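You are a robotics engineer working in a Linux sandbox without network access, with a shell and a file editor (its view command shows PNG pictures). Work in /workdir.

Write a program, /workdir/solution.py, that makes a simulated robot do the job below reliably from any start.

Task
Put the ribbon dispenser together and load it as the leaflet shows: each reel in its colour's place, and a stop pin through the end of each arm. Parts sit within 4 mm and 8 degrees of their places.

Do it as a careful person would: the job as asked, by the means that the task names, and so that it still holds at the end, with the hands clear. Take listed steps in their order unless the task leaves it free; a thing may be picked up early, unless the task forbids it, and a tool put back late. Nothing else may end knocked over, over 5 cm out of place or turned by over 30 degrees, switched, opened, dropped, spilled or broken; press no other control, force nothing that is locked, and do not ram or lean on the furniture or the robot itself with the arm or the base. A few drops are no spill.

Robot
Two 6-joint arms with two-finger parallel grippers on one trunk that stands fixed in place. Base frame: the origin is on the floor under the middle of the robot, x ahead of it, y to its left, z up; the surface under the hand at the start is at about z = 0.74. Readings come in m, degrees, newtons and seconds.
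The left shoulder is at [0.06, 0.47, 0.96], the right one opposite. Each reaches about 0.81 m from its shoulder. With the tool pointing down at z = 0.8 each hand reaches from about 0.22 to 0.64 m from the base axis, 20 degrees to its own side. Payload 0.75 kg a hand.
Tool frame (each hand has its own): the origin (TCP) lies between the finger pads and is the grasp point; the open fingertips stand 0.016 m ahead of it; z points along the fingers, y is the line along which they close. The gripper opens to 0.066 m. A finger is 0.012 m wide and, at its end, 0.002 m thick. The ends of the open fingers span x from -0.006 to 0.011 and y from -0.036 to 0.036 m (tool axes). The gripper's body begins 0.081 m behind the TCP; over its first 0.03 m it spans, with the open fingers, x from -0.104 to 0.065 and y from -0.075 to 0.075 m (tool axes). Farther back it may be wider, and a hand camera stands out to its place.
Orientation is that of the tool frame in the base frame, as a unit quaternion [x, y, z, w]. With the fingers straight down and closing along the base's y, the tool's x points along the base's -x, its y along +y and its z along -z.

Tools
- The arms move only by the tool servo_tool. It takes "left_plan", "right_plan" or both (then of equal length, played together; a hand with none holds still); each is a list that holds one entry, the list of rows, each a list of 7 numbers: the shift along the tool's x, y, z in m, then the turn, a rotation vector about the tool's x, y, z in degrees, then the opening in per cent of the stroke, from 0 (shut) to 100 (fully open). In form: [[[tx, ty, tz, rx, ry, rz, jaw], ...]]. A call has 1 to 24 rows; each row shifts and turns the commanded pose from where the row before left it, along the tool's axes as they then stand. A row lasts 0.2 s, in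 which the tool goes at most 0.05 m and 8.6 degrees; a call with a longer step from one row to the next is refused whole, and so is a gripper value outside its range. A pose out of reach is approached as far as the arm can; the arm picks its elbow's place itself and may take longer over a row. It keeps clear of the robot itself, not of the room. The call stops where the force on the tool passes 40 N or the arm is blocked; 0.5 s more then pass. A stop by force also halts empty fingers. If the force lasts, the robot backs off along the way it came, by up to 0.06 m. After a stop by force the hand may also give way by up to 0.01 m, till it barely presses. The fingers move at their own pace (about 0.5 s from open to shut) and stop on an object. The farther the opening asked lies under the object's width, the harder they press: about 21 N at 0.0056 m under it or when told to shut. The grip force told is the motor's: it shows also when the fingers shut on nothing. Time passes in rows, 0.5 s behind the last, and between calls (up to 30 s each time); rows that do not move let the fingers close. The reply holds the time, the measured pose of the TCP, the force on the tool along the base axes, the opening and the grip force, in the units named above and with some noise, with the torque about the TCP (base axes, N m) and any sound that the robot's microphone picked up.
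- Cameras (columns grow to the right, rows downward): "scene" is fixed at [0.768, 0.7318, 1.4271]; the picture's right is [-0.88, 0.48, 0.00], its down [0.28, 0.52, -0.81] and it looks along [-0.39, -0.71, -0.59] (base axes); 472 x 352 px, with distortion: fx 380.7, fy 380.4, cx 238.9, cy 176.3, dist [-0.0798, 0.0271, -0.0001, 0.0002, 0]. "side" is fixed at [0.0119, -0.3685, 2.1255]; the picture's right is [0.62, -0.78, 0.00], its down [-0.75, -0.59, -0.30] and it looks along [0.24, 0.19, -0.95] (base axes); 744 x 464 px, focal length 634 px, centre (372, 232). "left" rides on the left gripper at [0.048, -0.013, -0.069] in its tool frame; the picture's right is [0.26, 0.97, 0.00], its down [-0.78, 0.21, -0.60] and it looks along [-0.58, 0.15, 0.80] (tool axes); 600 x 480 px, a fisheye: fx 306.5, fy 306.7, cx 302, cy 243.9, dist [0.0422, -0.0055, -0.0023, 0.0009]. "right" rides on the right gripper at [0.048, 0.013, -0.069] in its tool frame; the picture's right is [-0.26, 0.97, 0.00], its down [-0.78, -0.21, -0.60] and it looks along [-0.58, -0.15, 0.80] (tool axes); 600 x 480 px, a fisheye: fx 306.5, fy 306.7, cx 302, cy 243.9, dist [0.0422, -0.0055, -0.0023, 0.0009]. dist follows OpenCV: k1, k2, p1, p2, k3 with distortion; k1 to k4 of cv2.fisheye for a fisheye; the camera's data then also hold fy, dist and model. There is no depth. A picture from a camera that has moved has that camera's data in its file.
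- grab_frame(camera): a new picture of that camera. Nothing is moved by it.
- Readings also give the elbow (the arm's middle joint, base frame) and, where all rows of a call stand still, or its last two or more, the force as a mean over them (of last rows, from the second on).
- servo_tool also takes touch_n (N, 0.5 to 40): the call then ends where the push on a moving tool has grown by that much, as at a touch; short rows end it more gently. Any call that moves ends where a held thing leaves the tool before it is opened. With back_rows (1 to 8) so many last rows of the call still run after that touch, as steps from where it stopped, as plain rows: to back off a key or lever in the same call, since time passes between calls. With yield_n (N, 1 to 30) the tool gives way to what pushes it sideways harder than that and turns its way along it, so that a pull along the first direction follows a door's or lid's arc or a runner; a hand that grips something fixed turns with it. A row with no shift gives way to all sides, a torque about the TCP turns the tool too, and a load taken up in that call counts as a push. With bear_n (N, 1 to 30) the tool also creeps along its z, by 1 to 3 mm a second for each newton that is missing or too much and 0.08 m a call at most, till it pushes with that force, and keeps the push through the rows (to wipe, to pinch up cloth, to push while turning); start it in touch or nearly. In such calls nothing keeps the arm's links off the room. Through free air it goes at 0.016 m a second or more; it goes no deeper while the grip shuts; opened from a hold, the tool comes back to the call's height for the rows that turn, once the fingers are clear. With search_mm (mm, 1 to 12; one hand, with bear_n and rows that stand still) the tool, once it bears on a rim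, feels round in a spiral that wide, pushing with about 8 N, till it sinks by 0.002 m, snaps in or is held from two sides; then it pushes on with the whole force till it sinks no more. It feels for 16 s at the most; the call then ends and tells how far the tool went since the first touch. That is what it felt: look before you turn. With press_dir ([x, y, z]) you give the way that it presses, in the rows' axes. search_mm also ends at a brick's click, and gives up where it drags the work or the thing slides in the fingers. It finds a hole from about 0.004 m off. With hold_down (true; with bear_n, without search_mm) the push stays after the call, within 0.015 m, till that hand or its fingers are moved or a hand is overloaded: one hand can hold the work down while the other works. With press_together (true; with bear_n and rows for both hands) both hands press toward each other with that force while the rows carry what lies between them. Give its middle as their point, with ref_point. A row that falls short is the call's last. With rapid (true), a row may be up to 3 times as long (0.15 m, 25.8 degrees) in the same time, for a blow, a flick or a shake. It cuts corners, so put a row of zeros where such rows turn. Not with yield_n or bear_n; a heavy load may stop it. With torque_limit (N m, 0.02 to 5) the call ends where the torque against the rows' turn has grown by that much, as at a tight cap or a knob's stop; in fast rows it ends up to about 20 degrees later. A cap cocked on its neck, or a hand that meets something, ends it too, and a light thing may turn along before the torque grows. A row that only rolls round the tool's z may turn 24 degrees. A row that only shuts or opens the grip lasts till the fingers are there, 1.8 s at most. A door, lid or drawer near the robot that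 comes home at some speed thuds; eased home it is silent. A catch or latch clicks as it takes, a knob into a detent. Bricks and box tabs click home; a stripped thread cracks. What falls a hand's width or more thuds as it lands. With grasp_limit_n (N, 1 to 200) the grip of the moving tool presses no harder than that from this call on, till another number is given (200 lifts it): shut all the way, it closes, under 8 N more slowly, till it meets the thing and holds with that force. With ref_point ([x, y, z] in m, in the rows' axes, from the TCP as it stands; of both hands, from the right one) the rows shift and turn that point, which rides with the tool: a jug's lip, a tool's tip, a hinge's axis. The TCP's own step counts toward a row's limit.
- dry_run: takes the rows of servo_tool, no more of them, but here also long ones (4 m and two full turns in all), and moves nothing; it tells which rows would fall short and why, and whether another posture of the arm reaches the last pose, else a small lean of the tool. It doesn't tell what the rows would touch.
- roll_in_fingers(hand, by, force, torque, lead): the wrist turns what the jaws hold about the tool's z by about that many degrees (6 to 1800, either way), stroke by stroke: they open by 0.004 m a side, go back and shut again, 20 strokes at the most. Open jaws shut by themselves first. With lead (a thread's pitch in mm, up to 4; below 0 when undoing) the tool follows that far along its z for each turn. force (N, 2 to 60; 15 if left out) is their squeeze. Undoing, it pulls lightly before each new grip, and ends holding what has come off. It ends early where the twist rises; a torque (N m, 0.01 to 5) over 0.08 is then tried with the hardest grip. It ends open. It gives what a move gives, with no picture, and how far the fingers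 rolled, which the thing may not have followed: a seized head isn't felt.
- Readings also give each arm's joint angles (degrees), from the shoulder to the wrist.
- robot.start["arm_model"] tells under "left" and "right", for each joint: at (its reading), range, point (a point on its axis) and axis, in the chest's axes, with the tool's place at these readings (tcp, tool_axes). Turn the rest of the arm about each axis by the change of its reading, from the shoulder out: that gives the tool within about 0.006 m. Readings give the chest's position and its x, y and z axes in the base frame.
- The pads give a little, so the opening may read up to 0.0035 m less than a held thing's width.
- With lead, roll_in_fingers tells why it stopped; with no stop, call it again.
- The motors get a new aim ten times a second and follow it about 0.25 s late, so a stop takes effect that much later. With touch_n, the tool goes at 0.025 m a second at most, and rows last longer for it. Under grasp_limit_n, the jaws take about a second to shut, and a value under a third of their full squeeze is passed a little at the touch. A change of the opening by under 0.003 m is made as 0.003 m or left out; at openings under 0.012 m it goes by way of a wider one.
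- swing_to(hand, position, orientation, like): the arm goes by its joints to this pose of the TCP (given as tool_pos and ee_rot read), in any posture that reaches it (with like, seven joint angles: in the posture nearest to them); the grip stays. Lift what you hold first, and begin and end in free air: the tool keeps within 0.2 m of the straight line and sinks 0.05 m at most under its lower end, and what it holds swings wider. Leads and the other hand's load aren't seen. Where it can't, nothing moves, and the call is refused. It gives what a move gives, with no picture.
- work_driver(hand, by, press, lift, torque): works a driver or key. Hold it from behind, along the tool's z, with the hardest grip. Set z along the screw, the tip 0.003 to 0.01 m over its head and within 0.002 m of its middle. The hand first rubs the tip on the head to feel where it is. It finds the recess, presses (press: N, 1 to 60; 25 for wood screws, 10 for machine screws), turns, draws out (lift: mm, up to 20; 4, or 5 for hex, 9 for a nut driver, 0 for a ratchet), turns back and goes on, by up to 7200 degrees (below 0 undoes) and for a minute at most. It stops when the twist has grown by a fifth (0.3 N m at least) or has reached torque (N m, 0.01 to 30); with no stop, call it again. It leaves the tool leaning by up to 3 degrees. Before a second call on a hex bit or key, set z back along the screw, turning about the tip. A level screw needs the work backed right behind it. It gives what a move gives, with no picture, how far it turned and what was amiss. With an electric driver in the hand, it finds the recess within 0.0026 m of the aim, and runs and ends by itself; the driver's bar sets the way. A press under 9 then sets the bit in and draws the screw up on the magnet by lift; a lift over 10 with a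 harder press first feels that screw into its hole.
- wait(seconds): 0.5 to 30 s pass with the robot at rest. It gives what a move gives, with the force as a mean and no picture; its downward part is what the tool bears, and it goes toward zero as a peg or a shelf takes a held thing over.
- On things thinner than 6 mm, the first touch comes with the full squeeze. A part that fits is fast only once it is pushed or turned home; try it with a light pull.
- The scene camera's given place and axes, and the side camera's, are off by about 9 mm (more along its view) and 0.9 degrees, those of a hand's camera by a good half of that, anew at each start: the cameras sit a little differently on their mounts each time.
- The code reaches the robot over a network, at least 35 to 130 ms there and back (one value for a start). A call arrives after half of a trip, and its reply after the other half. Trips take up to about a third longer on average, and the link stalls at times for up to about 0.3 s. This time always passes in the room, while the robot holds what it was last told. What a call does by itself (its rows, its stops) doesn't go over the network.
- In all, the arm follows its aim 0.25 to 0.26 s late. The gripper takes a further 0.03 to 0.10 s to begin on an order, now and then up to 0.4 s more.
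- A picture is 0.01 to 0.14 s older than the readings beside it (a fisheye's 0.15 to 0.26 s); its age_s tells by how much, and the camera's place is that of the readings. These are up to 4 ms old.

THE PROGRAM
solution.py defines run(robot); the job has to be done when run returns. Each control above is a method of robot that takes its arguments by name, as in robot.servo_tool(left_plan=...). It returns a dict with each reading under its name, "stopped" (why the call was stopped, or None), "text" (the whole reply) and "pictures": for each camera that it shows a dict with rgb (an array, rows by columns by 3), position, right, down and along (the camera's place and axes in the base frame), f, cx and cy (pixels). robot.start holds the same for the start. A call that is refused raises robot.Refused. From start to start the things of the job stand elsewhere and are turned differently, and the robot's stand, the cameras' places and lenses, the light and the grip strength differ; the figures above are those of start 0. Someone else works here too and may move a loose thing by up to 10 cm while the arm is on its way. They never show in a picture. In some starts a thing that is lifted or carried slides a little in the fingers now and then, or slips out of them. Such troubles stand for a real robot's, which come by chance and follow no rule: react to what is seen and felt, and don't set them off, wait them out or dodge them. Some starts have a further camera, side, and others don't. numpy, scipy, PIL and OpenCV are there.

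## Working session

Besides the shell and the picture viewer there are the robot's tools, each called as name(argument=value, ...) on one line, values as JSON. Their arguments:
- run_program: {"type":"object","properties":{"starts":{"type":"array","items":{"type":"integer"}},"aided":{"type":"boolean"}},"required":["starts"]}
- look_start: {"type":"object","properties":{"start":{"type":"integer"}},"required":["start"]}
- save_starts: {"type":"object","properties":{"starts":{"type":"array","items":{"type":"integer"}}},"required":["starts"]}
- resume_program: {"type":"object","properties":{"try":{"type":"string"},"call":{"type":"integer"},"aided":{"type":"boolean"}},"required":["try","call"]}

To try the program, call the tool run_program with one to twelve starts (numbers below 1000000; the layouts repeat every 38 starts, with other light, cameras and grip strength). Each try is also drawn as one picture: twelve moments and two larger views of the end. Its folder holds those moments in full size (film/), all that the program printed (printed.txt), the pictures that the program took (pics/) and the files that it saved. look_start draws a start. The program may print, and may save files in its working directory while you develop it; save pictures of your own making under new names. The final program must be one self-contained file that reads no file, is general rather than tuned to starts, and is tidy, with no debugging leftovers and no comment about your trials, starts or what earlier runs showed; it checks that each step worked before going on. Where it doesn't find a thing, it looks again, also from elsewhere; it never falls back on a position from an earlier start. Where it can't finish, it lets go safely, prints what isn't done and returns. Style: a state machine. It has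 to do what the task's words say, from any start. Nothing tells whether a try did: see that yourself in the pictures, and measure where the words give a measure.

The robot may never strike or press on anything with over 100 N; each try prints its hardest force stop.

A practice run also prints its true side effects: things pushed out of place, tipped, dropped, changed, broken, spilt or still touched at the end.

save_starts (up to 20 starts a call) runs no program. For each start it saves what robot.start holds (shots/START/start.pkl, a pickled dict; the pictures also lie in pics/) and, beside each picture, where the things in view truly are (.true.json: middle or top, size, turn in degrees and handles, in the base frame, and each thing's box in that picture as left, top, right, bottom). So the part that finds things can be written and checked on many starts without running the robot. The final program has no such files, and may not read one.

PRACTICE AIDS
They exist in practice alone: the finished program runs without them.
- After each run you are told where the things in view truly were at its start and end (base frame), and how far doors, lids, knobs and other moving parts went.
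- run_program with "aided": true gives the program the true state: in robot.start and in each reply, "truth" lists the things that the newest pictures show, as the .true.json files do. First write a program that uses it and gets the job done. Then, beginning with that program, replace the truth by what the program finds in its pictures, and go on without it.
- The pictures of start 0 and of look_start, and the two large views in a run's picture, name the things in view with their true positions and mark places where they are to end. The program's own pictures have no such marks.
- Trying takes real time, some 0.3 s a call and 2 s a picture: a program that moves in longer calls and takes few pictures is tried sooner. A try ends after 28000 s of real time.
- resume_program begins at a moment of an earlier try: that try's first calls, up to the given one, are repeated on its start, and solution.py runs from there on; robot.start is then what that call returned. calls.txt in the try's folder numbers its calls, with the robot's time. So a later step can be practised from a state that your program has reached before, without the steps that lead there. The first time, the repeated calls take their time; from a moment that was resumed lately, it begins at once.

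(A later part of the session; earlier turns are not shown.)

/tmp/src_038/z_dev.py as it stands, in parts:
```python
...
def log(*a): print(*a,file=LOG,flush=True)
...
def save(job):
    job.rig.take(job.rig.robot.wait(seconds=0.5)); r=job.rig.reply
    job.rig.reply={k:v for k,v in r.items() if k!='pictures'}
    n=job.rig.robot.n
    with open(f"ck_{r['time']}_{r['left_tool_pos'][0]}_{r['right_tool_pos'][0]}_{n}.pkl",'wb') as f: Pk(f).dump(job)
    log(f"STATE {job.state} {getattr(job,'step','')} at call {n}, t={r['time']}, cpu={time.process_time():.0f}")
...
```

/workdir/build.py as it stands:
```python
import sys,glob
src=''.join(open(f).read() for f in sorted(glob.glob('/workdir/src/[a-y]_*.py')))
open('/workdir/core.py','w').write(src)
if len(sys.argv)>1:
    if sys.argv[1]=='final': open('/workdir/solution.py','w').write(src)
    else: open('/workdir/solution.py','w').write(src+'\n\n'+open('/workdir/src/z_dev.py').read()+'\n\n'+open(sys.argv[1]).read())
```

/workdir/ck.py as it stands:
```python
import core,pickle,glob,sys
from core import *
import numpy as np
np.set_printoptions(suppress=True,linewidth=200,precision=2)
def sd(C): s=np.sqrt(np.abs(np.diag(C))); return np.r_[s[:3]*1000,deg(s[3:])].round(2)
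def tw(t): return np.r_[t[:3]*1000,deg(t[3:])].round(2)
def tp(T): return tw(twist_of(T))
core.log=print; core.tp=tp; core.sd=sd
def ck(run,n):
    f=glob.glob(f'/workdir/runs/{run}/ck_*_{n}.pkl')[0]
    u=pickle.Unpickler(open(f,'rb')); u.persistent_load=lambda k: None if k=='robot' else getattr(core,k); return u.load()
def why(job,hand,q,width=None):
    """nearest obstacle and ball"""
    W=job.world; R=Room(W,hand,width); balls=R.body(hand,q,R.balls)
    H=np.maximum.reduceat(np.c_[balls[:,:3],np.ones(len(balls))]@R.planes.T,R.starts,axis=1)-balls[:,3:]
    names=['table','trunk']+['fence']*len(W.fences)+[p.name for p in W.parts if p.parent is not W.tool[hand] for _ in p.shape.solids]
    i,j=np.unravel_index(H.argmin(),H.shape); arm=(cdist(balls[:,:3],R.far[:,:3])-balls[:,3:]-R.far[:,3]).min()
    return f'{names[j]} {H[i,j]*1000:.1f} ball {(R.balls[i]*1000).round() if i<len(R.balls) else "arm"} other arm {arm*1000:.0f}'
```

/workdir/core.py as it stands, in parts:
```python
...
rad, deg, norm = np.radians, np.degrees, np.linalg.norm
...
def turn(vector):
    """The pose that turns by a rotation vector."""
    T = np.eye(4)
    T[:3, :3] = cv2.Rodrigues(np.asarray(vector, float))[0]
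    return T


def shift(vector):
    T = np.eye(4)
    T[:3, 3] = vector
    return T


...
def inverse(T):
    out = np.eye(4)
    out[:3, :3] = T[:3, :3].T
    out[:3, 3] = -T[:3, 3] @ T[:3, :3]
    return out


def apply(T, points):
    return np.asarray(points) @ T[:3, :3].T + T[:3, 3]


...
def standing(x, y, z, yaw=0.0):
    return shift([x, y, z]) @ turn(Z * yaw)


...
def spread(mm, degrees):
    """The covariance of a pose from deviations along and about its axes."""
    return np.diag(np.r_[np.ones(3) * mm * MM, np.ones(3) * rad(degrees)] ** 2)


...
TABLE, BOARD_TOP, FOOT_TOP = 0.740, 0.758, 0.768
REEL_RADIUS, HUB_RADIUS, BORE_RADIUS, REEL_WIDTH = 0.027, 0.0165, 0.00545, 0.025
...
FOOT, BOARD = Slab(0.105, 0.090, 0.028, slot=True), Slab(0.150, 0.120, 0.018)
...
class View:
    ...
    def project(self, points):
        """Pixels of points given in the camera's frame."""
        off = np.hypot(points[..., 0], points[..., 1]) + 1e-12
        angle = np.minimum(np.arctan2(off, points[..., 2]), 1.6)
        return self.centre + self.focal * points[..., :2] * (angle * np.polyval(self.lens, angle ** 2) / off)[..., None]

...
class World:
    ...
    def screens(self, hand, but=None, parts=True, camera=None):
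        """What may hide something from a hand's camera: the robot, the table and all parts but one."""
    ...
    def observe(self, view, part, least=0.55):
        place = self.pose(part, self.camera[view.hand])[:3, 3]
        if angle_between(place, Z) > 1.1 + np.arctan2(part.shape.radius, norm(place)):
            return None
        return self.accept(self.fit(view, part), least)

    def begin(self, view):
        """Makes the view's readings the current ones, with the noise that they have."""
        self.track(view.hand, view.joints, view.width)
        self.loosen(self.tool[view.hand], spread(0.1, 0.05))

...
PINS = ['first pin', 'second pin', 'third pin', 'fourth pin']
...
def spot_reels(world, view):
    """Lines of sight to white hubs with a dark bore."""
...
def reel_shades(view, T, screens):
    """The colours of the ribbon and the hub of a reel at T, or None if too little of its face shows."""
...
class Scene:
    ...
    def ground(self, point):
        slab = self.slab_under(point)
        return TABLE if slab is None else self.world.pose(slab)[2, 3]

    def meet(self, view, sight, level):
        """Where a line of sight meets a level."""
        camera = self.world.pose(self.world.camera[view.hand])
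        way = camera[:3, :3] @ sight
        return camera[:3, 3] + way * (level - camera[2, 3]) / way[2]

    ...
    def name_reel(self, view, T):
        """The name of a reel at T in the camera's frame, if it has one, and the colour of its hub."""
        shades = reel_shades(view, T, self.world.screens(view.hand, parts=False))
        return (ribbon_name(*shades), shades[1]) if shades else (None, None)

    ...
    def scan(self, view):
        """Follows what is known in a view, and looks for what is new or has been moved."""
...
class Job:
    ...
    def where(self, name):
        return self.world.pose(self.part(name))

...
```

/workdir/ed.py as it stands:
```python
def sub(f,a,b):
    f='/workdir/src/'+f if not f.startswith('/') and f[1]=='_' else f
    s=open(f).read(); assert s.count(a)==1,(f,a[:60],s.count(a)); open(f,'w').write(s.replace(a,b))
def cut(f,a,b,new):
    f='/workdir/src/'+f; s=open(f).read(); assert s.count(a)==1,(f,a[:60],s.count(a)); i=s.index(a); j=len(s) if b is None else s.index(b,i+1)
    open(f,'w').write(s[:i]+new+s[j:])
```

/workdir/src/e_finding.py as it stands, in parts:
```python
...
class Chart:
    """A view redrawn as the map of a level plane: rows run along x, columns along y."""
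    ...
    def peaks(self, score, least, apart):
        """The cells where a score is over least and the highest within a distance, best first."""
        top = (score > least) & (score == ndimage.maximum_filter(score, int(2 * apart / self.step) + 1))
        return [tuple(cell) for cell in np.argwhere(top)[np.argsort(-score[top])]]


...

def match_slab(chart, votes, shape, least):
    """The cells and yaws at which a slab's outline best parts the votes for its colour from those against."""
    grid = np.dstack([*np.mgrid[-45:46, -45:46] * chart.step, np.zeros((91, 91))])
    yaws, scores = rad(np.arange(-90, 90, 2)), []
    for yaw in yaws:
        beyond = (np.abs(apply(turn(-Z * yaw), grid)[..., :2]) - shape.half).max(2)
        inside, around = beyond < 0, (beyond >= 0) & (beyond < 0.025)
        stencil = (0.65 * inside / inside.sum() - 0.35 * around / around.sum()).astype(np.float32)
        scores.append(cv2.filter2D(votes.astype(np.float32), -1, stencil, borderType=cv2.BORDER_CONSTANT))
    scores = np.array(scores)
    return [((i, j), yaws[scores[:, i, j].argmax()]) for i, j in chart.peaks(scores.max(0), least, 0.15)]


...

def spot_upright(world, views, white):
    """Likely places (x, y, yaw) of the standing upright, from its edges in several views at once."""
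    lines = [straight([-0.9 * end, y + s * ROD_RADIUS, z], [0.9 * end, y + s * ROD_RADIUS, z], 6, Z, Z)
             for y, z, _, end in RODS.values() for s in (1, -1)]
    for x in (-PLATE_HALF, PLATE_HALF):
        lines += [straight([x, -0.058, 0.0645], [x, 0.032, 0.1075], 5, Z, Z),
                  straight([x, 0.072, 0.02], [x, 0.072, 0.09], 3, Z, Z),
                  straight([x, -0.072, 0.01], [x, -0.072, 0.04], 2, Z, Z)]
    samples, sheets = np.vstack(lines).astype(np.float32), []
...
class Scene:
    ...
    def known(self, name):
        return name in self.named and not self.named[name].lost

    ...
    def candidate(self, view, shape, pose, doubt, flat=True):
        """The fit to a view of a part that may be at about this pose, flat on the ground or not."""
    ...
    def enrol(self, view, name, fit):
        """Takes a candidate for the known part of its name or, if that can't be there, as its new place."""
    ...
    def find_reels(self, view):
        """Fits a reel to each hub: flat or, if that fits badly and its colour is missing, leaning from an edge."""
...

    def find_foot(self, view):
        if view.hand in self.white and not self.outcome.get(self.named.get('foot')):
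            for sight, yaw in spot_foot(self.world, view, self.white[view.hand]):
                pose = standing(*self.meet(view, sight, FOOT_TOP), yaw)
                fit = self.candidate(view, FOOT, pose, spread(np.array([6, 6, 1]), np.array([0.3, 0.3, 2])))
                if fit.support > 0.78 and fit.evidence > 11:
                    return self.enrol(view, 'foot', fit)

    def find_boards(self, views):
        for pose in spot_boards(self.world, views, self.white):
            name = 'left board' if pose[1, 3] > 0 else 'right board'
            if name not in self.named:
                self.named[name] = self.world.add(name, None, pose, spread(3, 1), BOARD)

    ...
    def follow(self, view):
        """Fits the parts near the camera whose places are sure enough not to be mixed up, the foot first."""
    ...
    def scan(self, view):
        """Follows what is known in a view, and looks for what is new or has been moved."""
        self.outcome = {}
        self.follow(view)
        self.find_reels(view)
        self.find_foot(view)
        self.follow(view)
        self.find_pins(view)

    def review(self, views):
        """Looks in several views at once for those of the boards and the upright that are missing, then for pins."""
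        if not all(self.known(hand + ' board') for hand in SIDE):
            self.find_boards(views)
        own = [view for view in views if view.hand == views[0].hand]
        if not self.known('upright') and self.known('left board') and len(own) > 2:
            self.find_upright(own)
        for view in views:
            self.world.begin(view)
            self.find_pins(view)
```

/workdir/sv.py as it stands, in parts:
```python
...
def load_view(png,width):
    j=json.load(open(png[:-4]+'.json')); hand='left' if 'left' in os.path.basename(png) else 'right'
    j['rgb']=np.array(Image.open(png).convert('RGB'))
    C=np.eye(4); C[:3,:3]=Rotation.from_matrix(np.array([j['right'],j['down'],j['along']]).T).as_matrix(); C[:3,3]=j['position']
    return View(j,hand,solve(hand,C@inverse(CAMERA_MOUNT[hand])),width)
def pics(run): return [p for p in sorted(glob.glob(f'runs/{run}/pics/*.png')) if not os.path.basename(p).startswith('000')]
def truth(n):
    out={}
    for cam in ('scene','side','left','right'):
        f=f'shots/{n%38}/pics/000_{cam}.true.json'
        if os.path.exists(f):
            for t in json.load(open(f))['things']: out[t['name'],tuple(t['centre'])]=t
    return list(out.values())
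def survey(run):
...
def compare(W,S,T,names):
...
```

```bash
cd /workdir && cat sv.py src/z_dev.py
```

```text
"""offline replay of the surveys: python3 sv.py [run ...]"""
import sys,json,glob,os,re,time
from ck import *
from PIL import Image
core.log=lambda *a:None
def load_view(png,width):
    j=json.load(open(png[:-4]+'.json')); hand='left' if 'left' in os.path.basename(png) else 'right'
    j['rgb']=np.array(Image.open(png).convert('RGB'))
    C=np.eye(4); C[:3,:3]=Rotation.from_matrix(np.array([j['right'],j['down'],j['along']]).T).as_matrix(); C[:3,3]=j['position']
    return View(j,hand,solve(hand,C@inverse(CAMERA_MOUNT[hand])),width)
def pics(run): return [p for p in sorted(glob.glob(f'runs/{run}/pics/*.png')) if not os.path.basename(p).startswith('000')]
def truth(n):
    out={}
    for cam in ('scene','side','left','right'):
        f=f'shots/{n%38}/pics/000_{cam}.true.json'
        if os.path.exists(f):
            for t in json.load(open(f))['things']: out[t['name'],tuple(t['centre'])]=t
    return list(out.values())
def survey(run):
    W=World(); S=Scene(W); P=pics(run)[:8]; V=[]
    for h in SIDE: W.track(h,solve(h,lookout(h,*PARK)),STROKE)
    for k,hand in enumerate(SIDE):
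        views=[]
        for p,w in zip(P[4*k:4*k+4],(0.066,0.066,0.066,0.03)):
            v=load_view(p,w); W.begin(v); views.append(v); W.observe_fingers(v); S.scan(v)
        W.track(hand,solve(hand,lookout(hand,*PARK)),STROKE); V+=views
    S.review(V)
    return W,S,V
def compare(W,S,T,names):
    out=[]; rows=[]
    for name in names:
        if not S.known(name): out.append('NO '+name); continue
        part=S.named[name]; P=W.pose(part); key={REEL:'ribbon',PIN:'stop pin',FOOT:'foot',BOARD:'board',UPRIGHT:'upright'}[part.shape]
        c=[x for x in T if key in x['name'] and norm(np.array(x['centre'][:2])-P[:2,3])<(0.15 if key=='board' else 9)]
        if not c: continue
        t0=min(c,key=lambda x:norm(np.array(x['centre'][:2])-P[:2,3])); e=(P[:2,3]-t0['centre'][:2])*1000
        dy=(deg(yaw_of(P))-t0['yaw']+45)%90-45 if not part.shape.round else 0
        if part.shape is UPRIGHT: dy=(deg(yaw_of(P))-t0['yaw']+180)%360-180
        rows.append((name,part,P,t0,e,dy))
    for name,part,P,t0,e,dy in rows:
        same=[r[4] for r in rows if r[1].shape is REEL and (part.shape is FOOT or r[2][1,3]*P[1,3]>0)]
        e=e-np.median(same,0) if same else e
        if norm(e)>(6 if part.shape in(BOARD,UPRIGHT) else 4) or abs(dy)>2.2: out.append(f'{name} {e.round(0)} {dy:.1f}')
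        if part.shape is REEL and (t0['tilt'] or abs(P[2,2])<0.9995): out.append(f"{name} tilt {deg(np.arccos(abs(P[2,2]))):.0f}/{t0['tilt']} z{P[2,3]*1000:.0f}")
    return '; '.join(out)
def judge(run):
    t=time.process_time(); W,S,V=survey(run); T=truth(int(run.split('start')[1]))
    return f"{run[:3]}_{run.split('start')[1]:3} {time.process_time()-t:.0f}s | "+compare(W,S,T,['left board','right board','foot','upright']+[s[0] for s in STEPS])
if __name__=='__main__':
    runs=sys.argv[1:]
    if not runs:
        seen={}
        for d in sorted(glob.glob('runs/*')):
            r=d[5:]
            if int(r[:3])>=33 and os.path.exists(d+'/log.txt') and open(d+'/log.txt').read(2000).count('STATE survey') and len(pics(r))>=8: seen[r.split('start')[1]]=r
        runs=list(seen.values())
    from multiprocessing import Pool
    with Pool(os.cpu_count()) as p:
        for l in p.map(judge,runs): print(l)
import pickle,os,time,sys,glob,traceback
np.set_printoptions(suppress=True,linewidth=200,precision=2)
def sd(C): s=np.sqrt(np.abs(np.diag(C))); return np.r_[s[:3]*1000,deg(s[3:])].round(2)
def tw(t): return np.r_[t[:3]*1000,deg(t[3:])].round(2)
def tp(T): return tw(twist_of(T))
LOG=open('log.txt','w')
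def log(*a): print(*a,file=LOG,flush=True)
class Counted:
    def __init__(s,r): s.r=r; s.n=0; s.start=r.start; s.Refused=r.Refused
    def __getattr__(s,k):
        f=getattr(s.r,k)
        def g(**a):
            out=f(**a); s.n+=1
            if k not in('wait','grab_frame'):
                h='left' if 'left_plan' in a or a.get('hand')=='left' else 'right'
                opt={x:y for x,y in a.items() if not x.endswith('plan') and k!='swing_to' and x!='press_dir'}
                log(f"   [{s.n}] {out['time']} {k[:5]} {h[0]} n={len(a.get(h+'_plan',[[]])[0])} {opt or ''} p={out[h+'_tool_pos']} F={out[h+'_contact_force']} w={out[h+'_gripper_width']}",
                    {x:y for x,y in out.items() if y is not None and x not in s.start and x not in('pictures','text') and 'mean force' not in x and 'allow' not in x} or '',out['stopped'] or '')
                s.text=out['text']
            return out
        return g
DUMP=False; FITS=[]; VIEW=[None,0]
_fit=World.fit
def _fit2(self,view,part,*a,**k):
    f=_fit(self,view,part,*a,**k); f.view=view; f.name=part.name; f.screens=self.screens(view.hand,part) if DUMP else None; FITS.append(f); return f
World.fit=_fit2
def flush():
    v=VIEW[0]
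    if v is not None:
        im=cv2.resize(v.rgb[...,::-1],None,fx=2,fy=2,interpolation=cv2.INTER_CUBIC); txt=[]
        for f in FITS:
            if f.view is not v or not hasattr(f,'outline'): continue
            txt.append(f'{f.name}:{f.support:.2f}/{f.evidence:.0f}/{f.surprise:.0f}')
            for p,m,c in zip(f.outline.pixels(f.pose)[0],f.met,f.outline.clear):
                cv2.circle(im,tuple(((p+0.5)*2-0.5).round().astype(int)),1,(0,255,0) if m and c else (0,0,255) if c else (255,128,0),-1)
        cv2.imwrite(f'o{VIEW[1]:04d}.jpg',im[::-1,::-1],[cv2.IMWRITE_JPEG_QUALITY,85]); log(f'  view {VIEW[1]} {v.hand[0]}',*[t for t in txt if not t.startswith('None')])
        if DUMP: pickle.dump((v.rgb,v.centre,v.focal,v.lens,v.hand,v.width,[(f.name,f.pose,f.support,f.screens.solids,f.screens.balls) for f in FITS if f.view is v and hasattr(f,'outline') and f.name]),open(f'f{VIEW[1]:04d}.pkl','wb'))
    FITS.clear(); VIEW[0]=None
_view=Rig.view
def _view2(self,hand,*a,**k):
    flush(); v=_view(self,hand,*a,**k); VIEW[:]=[v,self.robot.n]; return v
Rig.view=_view2
_call=Rig.call
def _call2(self,*a,**k): flush(); return _call(self,*a,**k)
Rig.call=_call2
class Pk(pickle.Pickler):
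    def persistent_id(s,o):
        if isinstance(o,Counted): return 'robot'
        if isinstance(o,Shape):
            for k,v in globals().items():
                if v is o: return k
        if isinstance(o,type) and globals().get(o.__name__) is o: return o.__name__
def save(job):
    job.rig.take(job.rig.robot.wait(seconds=0.5)); r=job.rig.reply
    job.rig.reply={k:v for k,v in r.items() if k!='pictures'}
    n=job.rig.robot.n
    with open(f"ck_{r['time']}_{r['left_tool_pos'][0]}_{r['right_tool_pos'][0]}_{n}.pkl",'wb') as f: Pk(f).dump(job)
    log(f"STATE {job.state} {getattr(job,'step','')} at call {n}, t={r['time']}, cpu={time.process_time():.0f}")
def load(robot):
    robot=Counted(robot); r=robot.start
    if r['time']<0.3: return Job(robot)
    key=np.array([r['time'],r['left_tool_pos'][0],r['right_tool_pos'][0]]); log('resume at',key.tolist())
    f=min(sorted(glob.glob("/workdir/runs/*/ck_*.pkl")),key=lambda f:np.abs(np.array(f.split('ck_')[1].split('_')[:3],float)-key)@[1,3000,3000]); log(f)
    u=pickle.Unpickler(open(f,'rb')); u.persistent_load=lambda k: robot if k=='robot' else globals()[k]
    robot.n=int(f[:-4].split('_')[-1]); job=u.load()
    return job
def report(job):
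    W=job.world
    log('PARTS',*[f"{p.name} {tp(W.pose(p))[:3].round(0)};" for p in W.parts]); log('offsets',[deg(W.chain[h].offsets) for h in SIDE])
def drive(job,until=(),troubles=12):
    try:
        while job.state and job.state not in until and sum(job.failures.values())<troubles:
            if job.state not in('decide','recover'): save(job)
            job.advance()
        save(job); print('undone:',job.undone())
    except Exception:
        flush(); log(traceback.format_exc()); print(traceback.format_exc().splitlines()[-1])
    flush(); report(job)
_trim=Arm.trim
def _trim2(self,T,point,*a,**k):
    m=self.miss(T,point); r=_trim(self,T,point,*a,**k); log('    trim',tw(m),'->',tw(self.miss(T,point))); return r
Arm.trim=_trim2
```

```bash
cd /workdir && cat src/f_motion.py
```

```text
# ---------------------------------------------------------------- keeping clear

class Trouble(Exception):
    """A step can't be done or didn't work."""


class Refusal(Trouble):
    """The robot refused a call and did not move."""


class Room:
    """What one arm, with what it holds, has to keep clear of as things stand now."""

    def __init__(self, world, hand, width=None, ignore=(), alone=False):
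        self.world, self.hand = world, hand
        held = [part for part in world.parts if part.parent is world.tool[hand]]
        self.balls = np.vstack([hand_balls(world.chain[hand].width if width is None else width)]
                               + [carry(part.pose, part.shape.balls) for part in held])
        solids = [np.array([[0, 0, 1, -TABLE]]), TRUNK] + world.fences
        for part in world.parts:
            if part not in held and part not in ignore:
                T = world.pose(part)
                solids += [np.c_[planes[:, :3] @ T[:3, :3].T, planes[:, 3] - planes[:, :3] @ T[:3, :3].T @ T[:3, 3]]
                           for planes in part.shape.solids]
        self.planes = np.vstack(solids).astype(np.float32)
        self.starts = np.cumsum([0] + [len(planes) for planes in solids[:-1]])
        far = world.chain[OTHER[hand]]
        self.far = self.body(far.hand, far.joints, hand_balls(far.width)) + [0, 0, 10 * alone, 0]

    def body(self, hand, joints, balls):
        return np.vstack([carry(self.world.tool_at(hand, joints), balls), arm_balls(hand, joints)])

    def gap(self, joints, apart=0.025):
        """The least distance from things at these joint angles; from the other arm, what is over apart."""
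        balls = self.body(self.hand, joints, self.balls)
        heights = np.c_[balls[:, :3], np.ones(len(balls))].astype(np.float32) @ self.planes.T
        things = (np.maximum.reduceat(heights, self.starts, axis=1).min(1) - balls[:, 3]).min()
        arm = (cdist(balls[:, :3], self.far[:, :3]) - balls[:, 3:] - self.far[:, 3]).min()
        return min(things, arm - apart)

    def free(self, a, b, margin):
        """Whether the straight way of the joints is clear; near its ends it may be as tight as they are."""
        length = np.abs(b - a) @ LEVERS
        ends = self.gap(a) - 0.002, self.gap(b) - 0.002
        for s in np.linspace(0, 1, int(length / 0.02) + 2)[1:-1]:
            wanted = min(margin, ends[0] + 0.1 * s * length, ends[1] + 0.1 * (1 - s) * length)
            if self.gap(a + s * (b - a)) < wanted:
                return False
        return True

    def route(self, start, goal):
        """Joint angles to pass on the way to a goal, the goal included, with as wide a margin as can be had."""
        world, hand, random = self.world, self.hand, self.world.random
        ends = [world.tool_at(hand, q) for q in (start, goal)]
        for margin, attempts in ((0.025, 40), (0.011, 80), (0.004, 200)):
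            if self.free(start, goal, margin):
                return [goal]
            for attempt in range(attempts):
                rise = min(0.03 + 0.02 * attempt, random.uniform(0.02, 0.25))
                scatter = min(0.003 * attempt, 0.08)
                vias = [shift(rise * (Z - random.uniform(0, 0.8) * T[:3, 2]) + scatter * random.standard_normal(3)) @ T
                        @ turn(3 * scatter * random.standard_normal(3)) for T in ends]
                vias = [q for q in (world.joints_for(hand, T) for T in vias) if q is not None and self.gap(q) > margin]
                for way in [[q] for q in vias] + [vias] * (len(vias) == 2):
                    if all(self.free(a, b, margin) for a, b in zip([start] + way, way + [goal])):
                        return way + [goal]
        raise Trouble(f'there is no clear way for the {hand} arm')


# ---------------------------------------------------------------- driving the arms

LEVERS = np.array([0.6, 0.6, 0.45, 0.2, 0.22, 0.1])
STIFFNESS = np.array([43, 265, 227, 78, 37, 10.4])
RUN_UP = 0.012
SCATTER = rad([0.06, 0.08, 0.1, 0.1, 0.09, 0.12])


def wrist_radius(q):
    return UPPER_ARM[0] * np.cos(q[1]) + UPPER_ARM[2] * np.sin(q[1]) + FOREARM * np.sin(q[1] + q[2])


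def sag(q):
    """How far the command of each joint lies from where the arm's weight lets it rest."""
    return rad([0.0, -2.52 * wrist_radius(q), -0.18 - 0.9 * wrist_radius(q), 0.0, 0.0, 0.0])


def play(hand, q):
    """How far the command of each joint has to lead it before its friction lets it move."""
    return rad([0.28 - 0.045 * SIDE[hand], 1.6 * wrist_radius(q), 0.48, 0.13, 0.12, 0.3])


class Arm:
    """One arm. Its joints stick: each trails its command by its play, to either side of a slowly changing lag."""

    def __init__(self, rig, hand):
        self.rig, self.world, self.hand = rig, rig.world, hand
        self.tool, self.chain = self.world.tool[hand], self.world.chain[hand]
        self.opening, self.lag, self.way_out, self.course = STROKE, np.zeros(6), None, None
        self.relax()

    @property
    def pose(self):
        return self.world.pose(self.tool)

    @property
    def width(self):
        return self.chain.width

    def at_rest(self):
        """The command at which the joints stay where they are without straining."""
        return self.chain.joints + sag(self.chain.joints) + self.lag

    def reach(self, T):
        joints = self.world.joints_for(self.hand, T, 0.0)
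        if joints is None:
            raise Trouble(f'out of reach for the {self.hand} arm')
        return joints

    def relax(self):
        """Takes in that the robot has given up its command and rests where it is."""
        self.command, self.command_known, self.strain = self.at_rest(), False, np.zeros(6)
        self.aim = forward(self.hand, self.command)

    def row(self, T):
        """The row that takes the commanded pose to T, in the round numbers that the robot works with."""
        step = twist_of(inverse(self.aim) @ T)
        way, spin = step[:3].round(4), deg(step[3:]).round(1)
        self.aim = self.aim @ nudge(np.r_[way, rad(spin)])
        return [*way.tolist(), *spin.tolist(), round(100 * self.opening / STROKE, 1)]

    def steps(self, start, goal):
        """Joint angles from start (left out) to goal, each within a row's reach of the one before."""
        for n in itertools.count(int(np.abs(goal - start).sum() / rad(12)) + 1):
            path = np.linspace(start, goal, n + 1)
            poses = [forward(self.hand, q) for q in path]
            moves = np.array([twist_of(inverse(A) @ B) for A, B in zip(poses, poses[1:])])
            if norm(moves[:, :3], axis=1).max() < 0.035 and norm(moves[:, 3:], axis=1).max() < rad(7):
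                return list(path[1:])

    def send(self, commands, **options):
        """Commands joint angles, as rows of tool steps. Gives whether all rows ran."""
        path = [self.command]
        for goal in commands:
            path += self.steps(path[-1], goal)
        for first in range(1, len(path), 24):
            aim, rows = self.aim, [self.row(forward(self.hand, q)) for q in path[first:first + 24]]
            try:
                reply = self.rig.call('servo_tool', **{self.hand + '_plan': [rows]}, **options)
            except Refusal:
                self.aim = aim
                raise
            self.command, stopped = path[first + len(rows) - 1], reply['stopped'] or 'short' in reply['text']
            if stopped:
                self.relax()
            self.rig.check_loads()
            if stopped:
                return False
        return True

    def follow(self, path, free=True, **options):
        """Leads the joints through some angles, making up for their play. In free air the lag is learnt."""
        start = last = self.chain.joints.copy()
        lead, way, commands = self.command - self.strain - start, np.zeros(6), []
        self.strain = np.zeros(6)
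        for joints in path:
            moving = np.abs(joints - last) > rad(0.02)
            way = np.where(moving, np.sign(joints - last), way)
            lead = np.where(moving, sag(joints) + self.lag + way * play(self.hand, joints), lead)
            commands.append(joints + lead)
            last = np.where(moving, joints, last)
        done = self.send(commands, **options)
        if done and free and self.command_known:
            self.lag += 0.4 * (way != 0) * (self.command - self.at_rest() - way * play(self.hand, last))
        return done

    def glide(self, T, step=0.01, **options):
        """Moves the tool along a straight line."""
        return self.follow([self.reach(P) for P in line(self.pose, T, step)], **options)

    def bear(self, goal, force, point, **options):
        """Leads the tool to a pose in touch with something, on which a point of it then exerts a force."""
        poses = line(self.pose, goal, 0.002, rad(1))
        poses += poses[-1:] * (5 - len(poses))
        last, way, commands = self.chain.joints, np.zeros(6), []
        for k, T in enumerate(poses):
            joints, push = self.reach(T), force @ T[:3, :3]
            strain = np.r_[push, np.cross(point, push)] @ jacobian(self.hand, joints) / STIFFNESS
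            way = np.clip(way + (joints - last) / rad(0.1), -1, 1)
            share = min(1.0, (k + 1) / (0.6 * len(poses)))
            lead = sag(joints) + self.lag + way * play(self.hand, joints)
            commands.append(joints + lead + share * strain + (1 - share) * self.strain)
            last = joints
        self.strain = strain
        return self.send(commands, **options)

    def anchor(self):
        """Makes the command known again by giving it as a pose in the base frame."""
        T, s, q = forward(self.hand, self.command), SIDE[self.hand], deg(self.command).tolist()
        position, quaternion = T[:3, 3].round(4), Rotation.from_matrix(T[:3, :3]).as_quat().round(3)
        try:
            reply = self.rig.call('swing_to', hand=self.hand, position=position.tolist(), orientation=quaternion.tolist(),
                                  like=[-s * q[0], q[1], 0.0, q[2], -s * q[3], q[4], -s * q[5]])
        except Refusal:
            return
        self.aim = shift(position) @ turn(Rotation.from_quat(quaternion).as_rotvec())
        self.command_known = not reply['stopped']

    def mark_exit(self, way, further=0.0):
        """Notes the way out of the close quarters that lie ahead; it ends abreast of the tool, or further out."""
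        self.way_out = way, self.pose[:3, 3] @ way + further

    def leave(self):
        """Takes the way out of close quarters, if the hand is in any."""
        if self.way_out is not None:
            (way, end), self.way_out = self.way_out, None
            poses = line(self.pose, shift(way * max(end - self.pose[:3, 3] @ way, 0)) @ self.pose, 0.006)
            path = [self.world.joints_for(self.hand, T, -rad(4)) for T in poses]
            self.follow([joints for joints in path if joints is not None], free=False)

    def travel(self, T):
        """Takes the tool through free air to a pose, round whatever stands in the way."""
        self.leave()
        goal = self.reach(T)
        for _ in range(3):
            room = Room(self.world, self.hand)
            if room.gap(goal) < -0.002:
                raise Trouble(f'there is no room for the {self.hand} hand')
            if not self.command_known and room.gap(self.chain.joints) > 0.015:
                self.anchor()
            way = room.route(self.chain.joints, goal)
            before = ([self.chain.joints] + way)[-2]
            rest = np.abs(goal - before) @ LEVERS
            ease = [goal + (before - goal) * left / rest for left in (0.03, 0.015, 0.005) if left < rest]
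            if self.follow(way[:-1] + ease + [goal]):
                if not self.command_known and room.gap(self.chain.joints) > 0.015:
                    self.anchor()
                return
        raise Trouble(f'the {self.hand} arm was stopped on its way')

    def miss(self, T, point):
        """The twist that takes a frame fixed in the tool to where it is when the tool is at T."""
        return twist_of(inverse(self.pose @ point) @ T @ point)

    def trim(self, T, point, tolerance, free=True):
        """One small step toward T, by those joints whose own scatter does the least harm to the point."""
        J = adjoint(inverse(point)) @ jacobian(self.hand, self.chain.joints) / tolerance[:, None]
        wanted, best = self.miss(T, point) / tolerance, (np.inf, None)
        for used in itertools.product((False, True), repeat=6):
            part = J * used
            step = np.linalg.solve(part.T @ part + np.eye(6) / rad(8) ** 2, part.T @ wanted)
            cost = norm(part @ step - wanted) ** 2 + norm(part * SCATTER) ** 2
            best = min(best, (cost, step), key=lambda pair: pair[0])
        return self.follow([self.chain.joints + best[1] * k for k in (0.6, 1.0)], free)

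    def settle(self, T, mm=1.0, degrees=1.5, point=np.eye(4), tries=6):
        """Trims until a frame fixed in the tool is within the tolerances, given along and about its own axes."""
        tolerance = np.sqrt(np.diag(spread(np.array(mm), np.array(degrees))))
        for _ in range(tries):
            if np.abs(self.miss(T, point) / tolerance).max() < 1:
                return True
            self.trim(T, point, tolerance)
            if norm(self.miss(T, point)[:3]) > 0.006:
                raise Trouble(f'the {self.hand} hand is blocked')
        return np.abs(self.miss(T, point) / tolerance).max() < 1

    def run(self, start, end):
        """Drives along the course between two distances from its goal, with all play taken up in its direction."""
        goal, way = self.course
        sense = np.sign(self.reach(goal) - self.reach(shift(-RUN_UP * way) @ goal))
        commands = []
        for share in np.sin(np.linspace(0, np.pi / 2, int(4 + (end - start) / 0.005))):
            distance = start + share * (end - start)
            joints, behind = self.reach(shift(distance * way) @ goal), rad(0.5) * min(distance / RUN_UP, 0)
            commands.append(joints + sag(joints) + self.lag + sense * (play(self.hand, joints) + behind))
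        if start < 0:
            commands = 2 * [commands[0] - 2 * sense * play(self.hand, commands[0])] + commands
        self.strain = np.zeros(6)
        self.send(commands)

    def line_up(self, target, way, point, mm, look):
        """Again and again brings a point of the tool to a target, which each look corrects, to within a distance
        across a way, and yields how far short of it the point is. The target depends on the number of yields so far.

        The arm takes the same run-up each time, so that its error repeats and can be aimed off."""
        aim, hits, misses = -0.002 * way, 0, 0
        for landing in range(40):
            T = target(hits)
            self.course = shift(aim) @ T, way
            self.run(-RUN_UP, 0)
            aim = aim + max(1 / (landing + 1), 0.3) * np.clip(apply(T - self.pose, point), -0.005, 0.005)
            look()
            miss = apply(target(hits) - self.pose, point)
            log('    lined', (miss * 1000).round(2), (aim * 1000).round(2))
            if norm(np.cross(miss, way)) < mm * MM * (1 + 0.2 * misses) and abs(miss @ way) < 0.003:
                hits, misses = hits + 1, -1
                yield miss @ way
            misses += 1
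            if misses > 12 or hits > 9:
                return

    def grip(self, opening, force=200):
        self.opening = float(np.clip(opening, 0, STROKE))
        self.send([self.command], grasp_limit_n=force)


class Rig:
    """The robot's controls, with every reply passed on to the estimate."""

    def __init__(self, robot, world):
        self.robot, self.world = robot, world
        self.take(robot.start)
        self.arms = {hand: Arm(self, hand) for hand in SIDE}

    def take(self, reply):
        self.reply = reply
        for hand in SIDE:
            self.world.track(hand, read_joints(reply, hand), reply[hand + '_gripper_width'])

    def call(self, tool, **arguments):
        try:
            self.take(getattr(self.robot, tool)(**arguments))
        except self.robot.Refused as refusal:
            raise Refusal(f'the robot refused a call: {refusal}')
        return self.reply

    def check_loads(self):
        for hand, arm in self.arms.items():
            part = self.world.load(hand)
            if part is not None and arm.width < 0.4 * part.shape.girth:
                self.world.lose(part)
                raise Trouble(f'the {part.name} has slipped out of the {hand} hand')

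    def view(self, hand):
        """A picture from a hand's camera, taken when the arms are at rest."""
        self.call('wait', seconds=0.5)
        self.check_loads()
        picture = self.robot.grab_frame(camera=hand)['pictures'][hand]
        chain = self.world.chain[hand]
        view = View(picture, hand, chain.joints, chain.width)
        self.world.begin(view)
        return view
```

```bash
cd /workdir && cat src/d_world.py
```

```text
# ---------------------------------------------------------------- the estimate of robot and parts

FIT_ERROR = spread(0.12, 0.12)
WANDER = spread(0.5, 0.12)


def standing_doubt(shape, mm, degrees):
    """The covariance of a part that stands flat at a known level."""
    return spread(np.array([mm, mm, 0.5]), np.array([0.15, 0.15, 0.1 if shape.round else degrees]))


def sliding(mm, degrees):
    """The covariance of a slide over a level top."""
    return spread(np.array([mm, mm, 0]), np.array([0, 0, degrees]))


class Node:
    """A frame whose pose in its parent's frame is part of the filter's state."""

    def __init__(self, name, parent, pose, columns, shape=None):
        self.name, self.parent, self.pose, self.columns, self.shape = name, parent, pose, columns, shape
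        self.lost = False


class Chain:
    """An arm's joints as a frame: their readings are known, their offsets are part of the filter's state."""

    def __init__(self, hand, parent, columns):
        self.hand, self.parent, self.columns = hand, parent, columns
        self.joints, self.offsets, self.width = np.zeros(6), np.zeros(6), STROKE

    @property
    def pose(self):
        return forward(self.hand, self.joints + self.offsets)


class World:
    """A Kalman filter over a tree of frames: the arms' errors, the cameras' mounts and the parts' poses."""

    def __init__(self):
        self.covariance, self.nodes, self.parts, self.fences = np.zeros((0, 0)), [], [], []
        self.random = np.random.default_rng(0)
        self.chain, self.tool, self.camera = {}, {}, {}
        for hand, s in SIDE.items():
            base = self.add(hand + ' base', None, np.eye(4), spread(1.5 * (1 + 0.3 * s), 0.05))
            self.chain[hand] = Chain(hand, base, self.grow(np.diag(rad([0.8, 1, 1.2, 2, 2.5, 2.5]) ** 2)))
            self.tool[hand] = self.add(hand + ' tool', self.chain[hand], np.eye(4), WANDER)
            self.camera[hand] = self.add(hand + ' camera', self.tool[hand], CAMERA_MOUNT[hand],
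                                         spread(np.array([3.5, 3.5, 6]), 0.45))

    def grow(self, covariance):
        n = len(self.covariance)
        self.covariance = np.pad(self.covariance, (0, 6))
        self.covariance[n:, n:] = covariance
        return slice(n, n + 6)

    def add(self, name, parent, pose, covariance, shape=None):
        node = Node(name, parent, pose, self.grow(covariance), shape)
        self.nodes.append(node)
        if shape is not None:
            self.parts.append(node)
        return node

    def discard(self, part):
        self.parts.remove(part)
        self.nodes.remove(part)
        self.covariance = np.delete(np.delete(self.covariance, part.columns, 0), part.columns, 1)
        for node in self.nodes:
            if node.columns.start > part.columns.start:
                node.columns = slice(node.columns.start - 6, node.columns.start)

    def pose(self, node, within=None):
        T = np.eye(4)
        while node is not None:
            T, node = node.pose @ T, node.parent
        return T if within is None else inverse(self.pose(within)) @ T

    def slope(self, node, within=None):
        """How a frame's pose, in the base frame or within another frame, depends on the filter's state."""
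        J, T, link = np.zeros((6, len(self.covariance))), np.eye(4), node
        while link is not None:
            own = jacobian(link.hand, link.joints + link.offsets) if isinstance(link, Chain) else np.eye(6)
            J[:, link.columns] = adjoint(inverse(T)) @ own
            T, link = link.pose @ T, link.parent
        return J if within is None else J - adjoint(inverse(T) @ self.pose(within)) @ self.slope(within)

    def doubt(self, node, within=None):
        J = self.slope(node, within)
        return J @ self.covariance @ J.T

    def correct(self, J, prior, twist, posterior):
        """Takes in that a pose with the slope J and the covariance prior was found at twist, with posterior."""
        gain = self.covariance @ J.T @ np.linalg.inv(prior)
        self.covariance = self.covariance - gain @ (prior - posterior) @ gain.T
        self.covariance = (self.covariance + self.covariance.T) / 2
        change = gain @ twist
        for node in self.nodes:
            node.pose = node.pose @ nudge(change[node.columns])
        for chain in self.chain.values():
            chain.offsets = chain.offsets + change[chain.columns]

    def loosen(self, node, covariance):
        self.covariance[node.columns, node.columns] += covariance

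    def put(self, node, parent, pose, covariance):
        """Forgets what was known of a frame's pose and starts from a new guess."""
        node.parent, node.pose, node.lost = parent, pose, False
        self.covariance[node.columns] = self.covariance[:, node.columns] = 0
        self.loosen(node, covariance)

    def reframe(self, node, T):
        """Gives a frame another of the poses in which its part looks the same."""
        F = np.eye(len(self.covariance))
        F[node.columns, node.columns] = adjoint(inverse(T))
        node.pose, self.covariance = node.pose @ T, F @ self.covariance @ F.T

    def load(self, hand):
        """The part that a hand holds, or None."""
        return next((part for part in self.parts if part.parent is self.tool[hand]), None)

    def lose(self, part):
        """Takes in that a part has fallen: it is somewhere below."""
        self.put(part, None, standing(*self.pose(part)[:2, 3], TABLE), spread(1, 1))
        part.lost = True

    def track(self, hand, joints, width):
        """Takes in an arm's readings. The errors that its offsets don't explain change as the arm moves."""
        chain, tool = self.chain[hand], self.tool[hand]
        kept = np.exp(-norm(joints - chain.joints) / 1.0)
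        chain.joints, chain.width = joints, width
        tool.pose = nudge(kept * twist_of(tool.pose))
        self.covariance[tool.columns] *= kept
        self.covariance[:, tool.columns] *= kept
        self.loosen(tool, (1 - kept ** 2) * WANDER)

    def tool_at(self, hand, joints):
        """Where the tool truly is when the joints read these angles."""
        chain = self.chain[hand]
        return chain.parent.pose @ forward(hand, joints + chain.offsets) @ self.tool[hand].pose

    def joints_for(self, hand, T, margin=rad(2)):
        """What the joints read when the tool truly is at T, or None if that is out of reach."""
        chain = self.chain[hand]
        joints = solve(hand, inverse(chain.parent.pose) @ T @ inverse(self.tool[hand].pose))
        if joints is None or leeway(joints - chain.offsets) < margin:
            return None
        return joints - chain.offsets

    def screens(self, hand, but=None, parts=True, camera=None):
        """What may hide something from a hand's camera: the robot, the table and all parts but one."""
        back = inverse(self.pose(self.camera[hand]) if camera is None else camera)
        solids = [(back, np.array([[0, 0, 1, -TABLE]]), 0.002)]
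        for part in self.parts if parts else ():
            if part is not but and not part.lost:
                solids += [(back @ self.pose(part), planes, 0.0008) for planes in part.shape.solids]
        shrink = 0.0005 if but is not None and but.parent is self.tool[hand] else -0.0015
        solids += [(inverse(self.camera[hand].pose), planes, shrink) for planes in Fingers(self.chain[hand].width).solids]
        far = self.chain[OTHER[hand]]
        tool = back @ self.pose(self.tool[far.hand])
        solids += [(tool, planes, -0.0015) for planes in Fingers(far.width).solids]
        balls = np.vstack([carry(tool, hand_balls(far.width)), carry(back, arm_balls(far.hand, far.joints))])
        return Screens(solids, balls[balls[:, 3] > 0] * [1, 1, 1, 1.25])

    def fit(self, view, part, shape=None, doubt=None, guess=None):
        """Fits a part to a view, searching within a doubt or starting from a guess in the camera's frame."""
        camera = self.camera[view.hand]
        T, J = self.pose(part, camera), self.slope(part, camera)
        start = None if guess is None else twist_of(inverse(T) @ part.shape.nearest(guess, T))
        fit = Fit(view, shape or part.shape, T, J @ self.covariance @ J.T + FIT_ERROR, self.screens(view.hand, part),
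                  self.random, doubt, start)
        fit.slope = J
        return fit

    def accept(self, fit, least=0.55):
        """Takes a fit in if it is good. Gives True, False, or None if the part is out of sight."""
        if fit.evidence < 6:
            return None
        if fit.support < least or fit.surprise > 30:
            return False
        self.correct(fit.slope, fit.prior, fit.twist, fit.covariance)
        return True

    def observe(self, view, part, least=0.55):
        place = self.pose(part, self.camera[view.hand])[:3, 3]
        if angle_between(place, Z) > 1.1 + np.arctan2(part.shape.radius, norm(place)):
            return None
        return self.accept(self.fit(view, part), least)

    def begin(self, view):
        """Makes the view's readings the current ones, with the noise that they have."""
        self.track(view.hand, view.joints, view.width)
        self.loosen(self.tool[view.hand], spread(0.1, 0.05))

    def observe_fingers(self, view):
        return self.accept(self.fit(view, self.tool[view.hand], Fingers(view.width)))
```

```bash
cd /workdir && cat > e_tmp.py <<'EOF'
from ed import *
cut('e_finding.py','def match_slab(','def spot_upright(','''def brownness(red, green, blue):
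    return np.where((red - green > 0.24) & (red - green < 0.6) & (red - blue > 0.5), 1, -0.6)


def blueness(red, green, blue):
    return np.clip((blue - red + 0.06) / 0.12, -1, 1)


def spot_slabs(world, views, whites, shape, level, vote):
    """The poses in which a slab's outline best parts the votes of several views for its colour from those against."""
    votes, count = 0.0, 0.01
    for view in views:
        world.begin(view)
        chart = Chart(world, view, level, 0.005)
        shades = np.log(chart.rgb / whites.get(view.hand, 255)).transpose(2, 0, 1)
        seen = chart.seen & (shades.max(0) > -1.5)
        votes, count = votes + seen * vote(*shades), count + seen
    grid = np.dstack([*np.mgrid[-45:46, -45:46] * chart.step, np.zeros((91, 91))])
    yaws, scores = rad(np.arange(-90, 90, 2)), []
    for yaw in yaws:
        beyond = (np.abs(apply(turn(-Z * yaw), grid)[..., :2]) - shape.half).max(2)
        inside, around = beyond < 0, (beyond >= 0) & (beyond < 0.025)
        stencil = (0.65 * inside / inside.sum() - 0.35 * around / around.sum()).astype(np.float32)
        scores.append(cv2.filter2D((votes / count).astype(np.float32), -1, stencil, borderType=cv2.BORDER_CONSTANT))
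    scores = np.array(scores)
    return [standing(*(chart.ORIGIN + chart.step * np.array([i, j])), level, yaws[scores[:, i, j].argmax()])
            for i, j in chart.peaks(scores.max(0), 0.3, 0.15)]


''')
cut('e_finding.py','    def find_foot(self, view):','            name = \'left board\' if','''    def find_foot(self, views):
        """Fits the foot, either way round, to each view where its colour shows, and takes the best fit."""
        world, trials = self.world, []
        for pose in spot_slabs(world, views, self.white, FOOT, FOOT_TOP, brownness)[:2]:
            for view, yaw in itertools.product(views, (0, np.pi / 2)):
                world.begin(view)
                doubt = spread(np.array([8, 8, 1]), np.array([0.3, 0.3, 3]))
                trials.append((view, self.candidate(view, FOOT, pose @ turn(Z * yaw), doubt)))
        trials = [(view, fit) for view, fit in trials if fit.support > 0.75 and fit.evidence > 11]
        if trials:
            best, fit = max(trials, key=lambda trial: (trial[1].support - 0.6) * trial[1].evidence)
            world.begin(best)
            self.enrol(best, 'foot', fit)
            for view in views:
                if view is not best and self.known('foot'):
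                    world.begin(view)
                    world.observe(view, self.named['foot'], 0.72)

    def find_boards(self, views):
        for pose in spot_slabs(self.world, views, self.white, BOARD, BOARD_TOP, blueness):
''')
sub('e_finding.py','''        self.find_reels(view)
        self.find_foot(view)
        self.follow(view)
''','''        self.find_reels(view)
''')
sub('e_finding.py','''        """Looks in several views at once for those of the boards and the upright that are missing, then for pins."""
''','''        """Looks in several views at once for the large parts that are missing, then for pins."""
        if not self.known('foot'):
            self.find_foot(views)
''')
EOF
python3 e_tmp.py && python3 build.py && time OMP_NUM_THREADS=1 python3 sv.py
```

```text
035_0   16s | NO fourth pin; orange tilt 3/0 z770
033_1   11s | 
034_2   10s | 
035_3   13s | NO fourth pin
035_5   12s | 
034_8   9s | 
034_10  9s | 
038_20  10s | 
035_30  12s | 
035_15  12s | first pin [5. 3.] 0.0; second pin [2. 5.] 0.0; third pin [4. 4.] 0.0; fourth pin [1. 5.] 0.0
038_11  14s | NO red; NO fourth pin
038_12  11s | 
038_13  11s | second pin [-2.  5.] 0.0; third pin [2. 6.] 0.0; fourth pin [-1.  6.] 0.0
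038_16  11s | 
038_17  14s | 
038_4   17s | 
038_6   12s | 
real	1m44.567s
user	3m21.193s
sys	0m3.123s
```

```bash
cd /workdir && cat > t27.py <<'EOF'
from sv import *
run='038_start11'
W,S,V=survey(run); T=truth(11)
for p in pics(run)[8:30]:
    v=load_view(p,0.066); W.begin(v); t=time.process_time(); S.scan(v)
    print(os.path.basename(p), W.pose(W.camera[v.hand])[:3,3].round(2), f'{time.process_time()-t:.1f}s', compare(W,S,T,['red']+PINS))
    if S.known('red'): print('   ',W.pose(S.named['red'])[:3,2:].T.round(3))
print([t for t in T if t.get('tilt')])
EOF
OMP_NUM_THREADS=1 python3 t27.py
```

```text
047_right.png [ 0.48 -0.28  0.98] 0.7s NO red
053_left.png [0.45 0.33 0.98] 0.2s NO red
057_left.png [0.38 0.35 0.98] 0.2s NO red
061_left.png [0.51 0.34 0.98] 0.1s NO red
065_left.png [0.4  0.2  0.98] 0.2s NO red
069_left.png [0.52 0.19 0.98] 0.2s NO red
073_left.png [0.38 0.48 0.98] 0.2s NO red
077_left.png [0.26 0.35 0.98] 0.3s NO red
080_left.png [0.51 0.48 0.98] 0.1s NO red
085_left.png [0.64 0.32 0.98] 0.2s NO red
090_left.png [0.27 0.21 0.98] 0.2s NO red
095_left.png [0.64 0.18 0.98] 0.2s NO red
100_left.png [0.25 0.48 0.98] 0.2s NO red
104_left.png [0.64 0.47 0.98] 0.1s NO red
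110_right.png [ 0.4  -0.04  0.98] 0.2s NO red
115_right.png [ 0.52 -0.02  0.98] 0.2s NO red; first pin [1. 4.] 0.0; fourth pin [3. 3.] 0.0
118_right.png [ 0.28 -0.05  0.98] 0.2s NO red; first pin [2. 5.] 0.0; second pin [3. 4.] 0.0; third pin [2. 5.] 0.0; fourth pin [4. 3.] 0.0
123_right.png [ 0.64 -0.08  0.96] 0.2s NO red; first pin [2. 5.] 0.0; second pin [3. 4.] 0.0; third pin [2. 5.] 0.0; fourth pin [4. 3.] 0.0
128_right.png [ 0.4  -0.19  0.98] 0.2s NO red; first pin [2. 5.] 0.0; second pin [3. 4.] 0.0; third pin [2. 5.] 0.0; fourth pin [4. 3.] 0.0
131_right.png [ 0.52 -0.19  0.98] 0.4s NO red; first pin [2. 5.] 0.0; second pin [3. 4.] 0.0; third pin [2. 5.] 0.0; fourth pin [4. 3.] 0.0
135_right.png [ 0.27 -0.2   0.98] 0.2s NO red; first pin [1. 5.] 0.0; second pin [2. 4.] 0.0; third pin [1. 5.] 0.0; fourth pin [3. 3.] 0.0
139_right.png [ 0.64 -0.17  0.98] 0.3s NO red; first pin [1. 6.] 0.0; second pin [1. 4.] 0.0; third pin [0. 5.] 0.0; fourth pin [3. 3.] 0.0
[{'name': 'ribbon reel', 'centre': [0.263, 0.34, 0.767], 'size': [0.053, 0.053, 0.025], 'yaw': -51.0, 'tilt': 40, 'foot_top_z': [0.733, 0.801]}]
```

```bash
cd /workdir && cat > t27.py <<'EOF'
from sv import *
run='038_start11'
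W,S,V=survey(run); T=truth(11); ims=[]
for n in ('057','077','090','100'):
    v=load_view(f'runs/{run}/pics/{n}_left.png',0.066); W.begin(v)
    cam=W.pose(W.camera['left']); p=v.project(apply(inverse(cam),np.array([0.263,0.34,0.767]))).astype(int)
    im=np.pad(v.rgb,((80,80),(80,80),(0,0)))[p[1]:p[1]+160,p[0]:p[0]+160]; ims.append(cv2.resize(im,None,fx=2,fy=2,interpolation=cv2.INTER_CUBIC)[::-1,::-1])
    for s in spot_reels(W,v):
        pt=S.meet(v,s,BOARD_TOP+REEL_WIDTH)
        if norm(pt[:2]-[0.263,0.34])<0.04:
            g=S.ground(pt); pose=shift(S.meet(v,s,g+REEL_WIDTH)-REEL_WIDTH/2*Z); sh=reel_shades(v,inverse(cam)@pose,W.screens('left',parts=False))
            print(n,pt.round(3),g,sh, sh and (sh[0]/sh[1]).round(2),S.name_reel(v,inverse(cam)@pose)[0])
Image.fromarray(np.hstack(ims)).save('v/a.png')
EOF
OMP_NUM_THREADS=1 python3 t27.py
```

```text
Traceback (most recent call last):
  File "/workdir/t27.py", line 7, in <module>
    im=np.pad(v.rgb,((80,80),(80,80),(0,0)))[p[1]:p[1]+160,p[0]:p[0]+160]; ims.append(cv2.resize(im,None,fx=2,fy=2,interpolation=cv2.INTER_CUBIC)[::-1,::-1])
                                                                                      ~~~~~~~~~~^^^^^^^^^^^^^^^^^^^^^^^^^^^^^^^^^^^^^^^^^^^^^^^^^
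cv2.error: OpenCV(4.12.0) /io/opencv/modules/imgproc/src/resize.cpp:4208: error: (-215:Assertion failed) !ssize.empty() in function 'resize'
```

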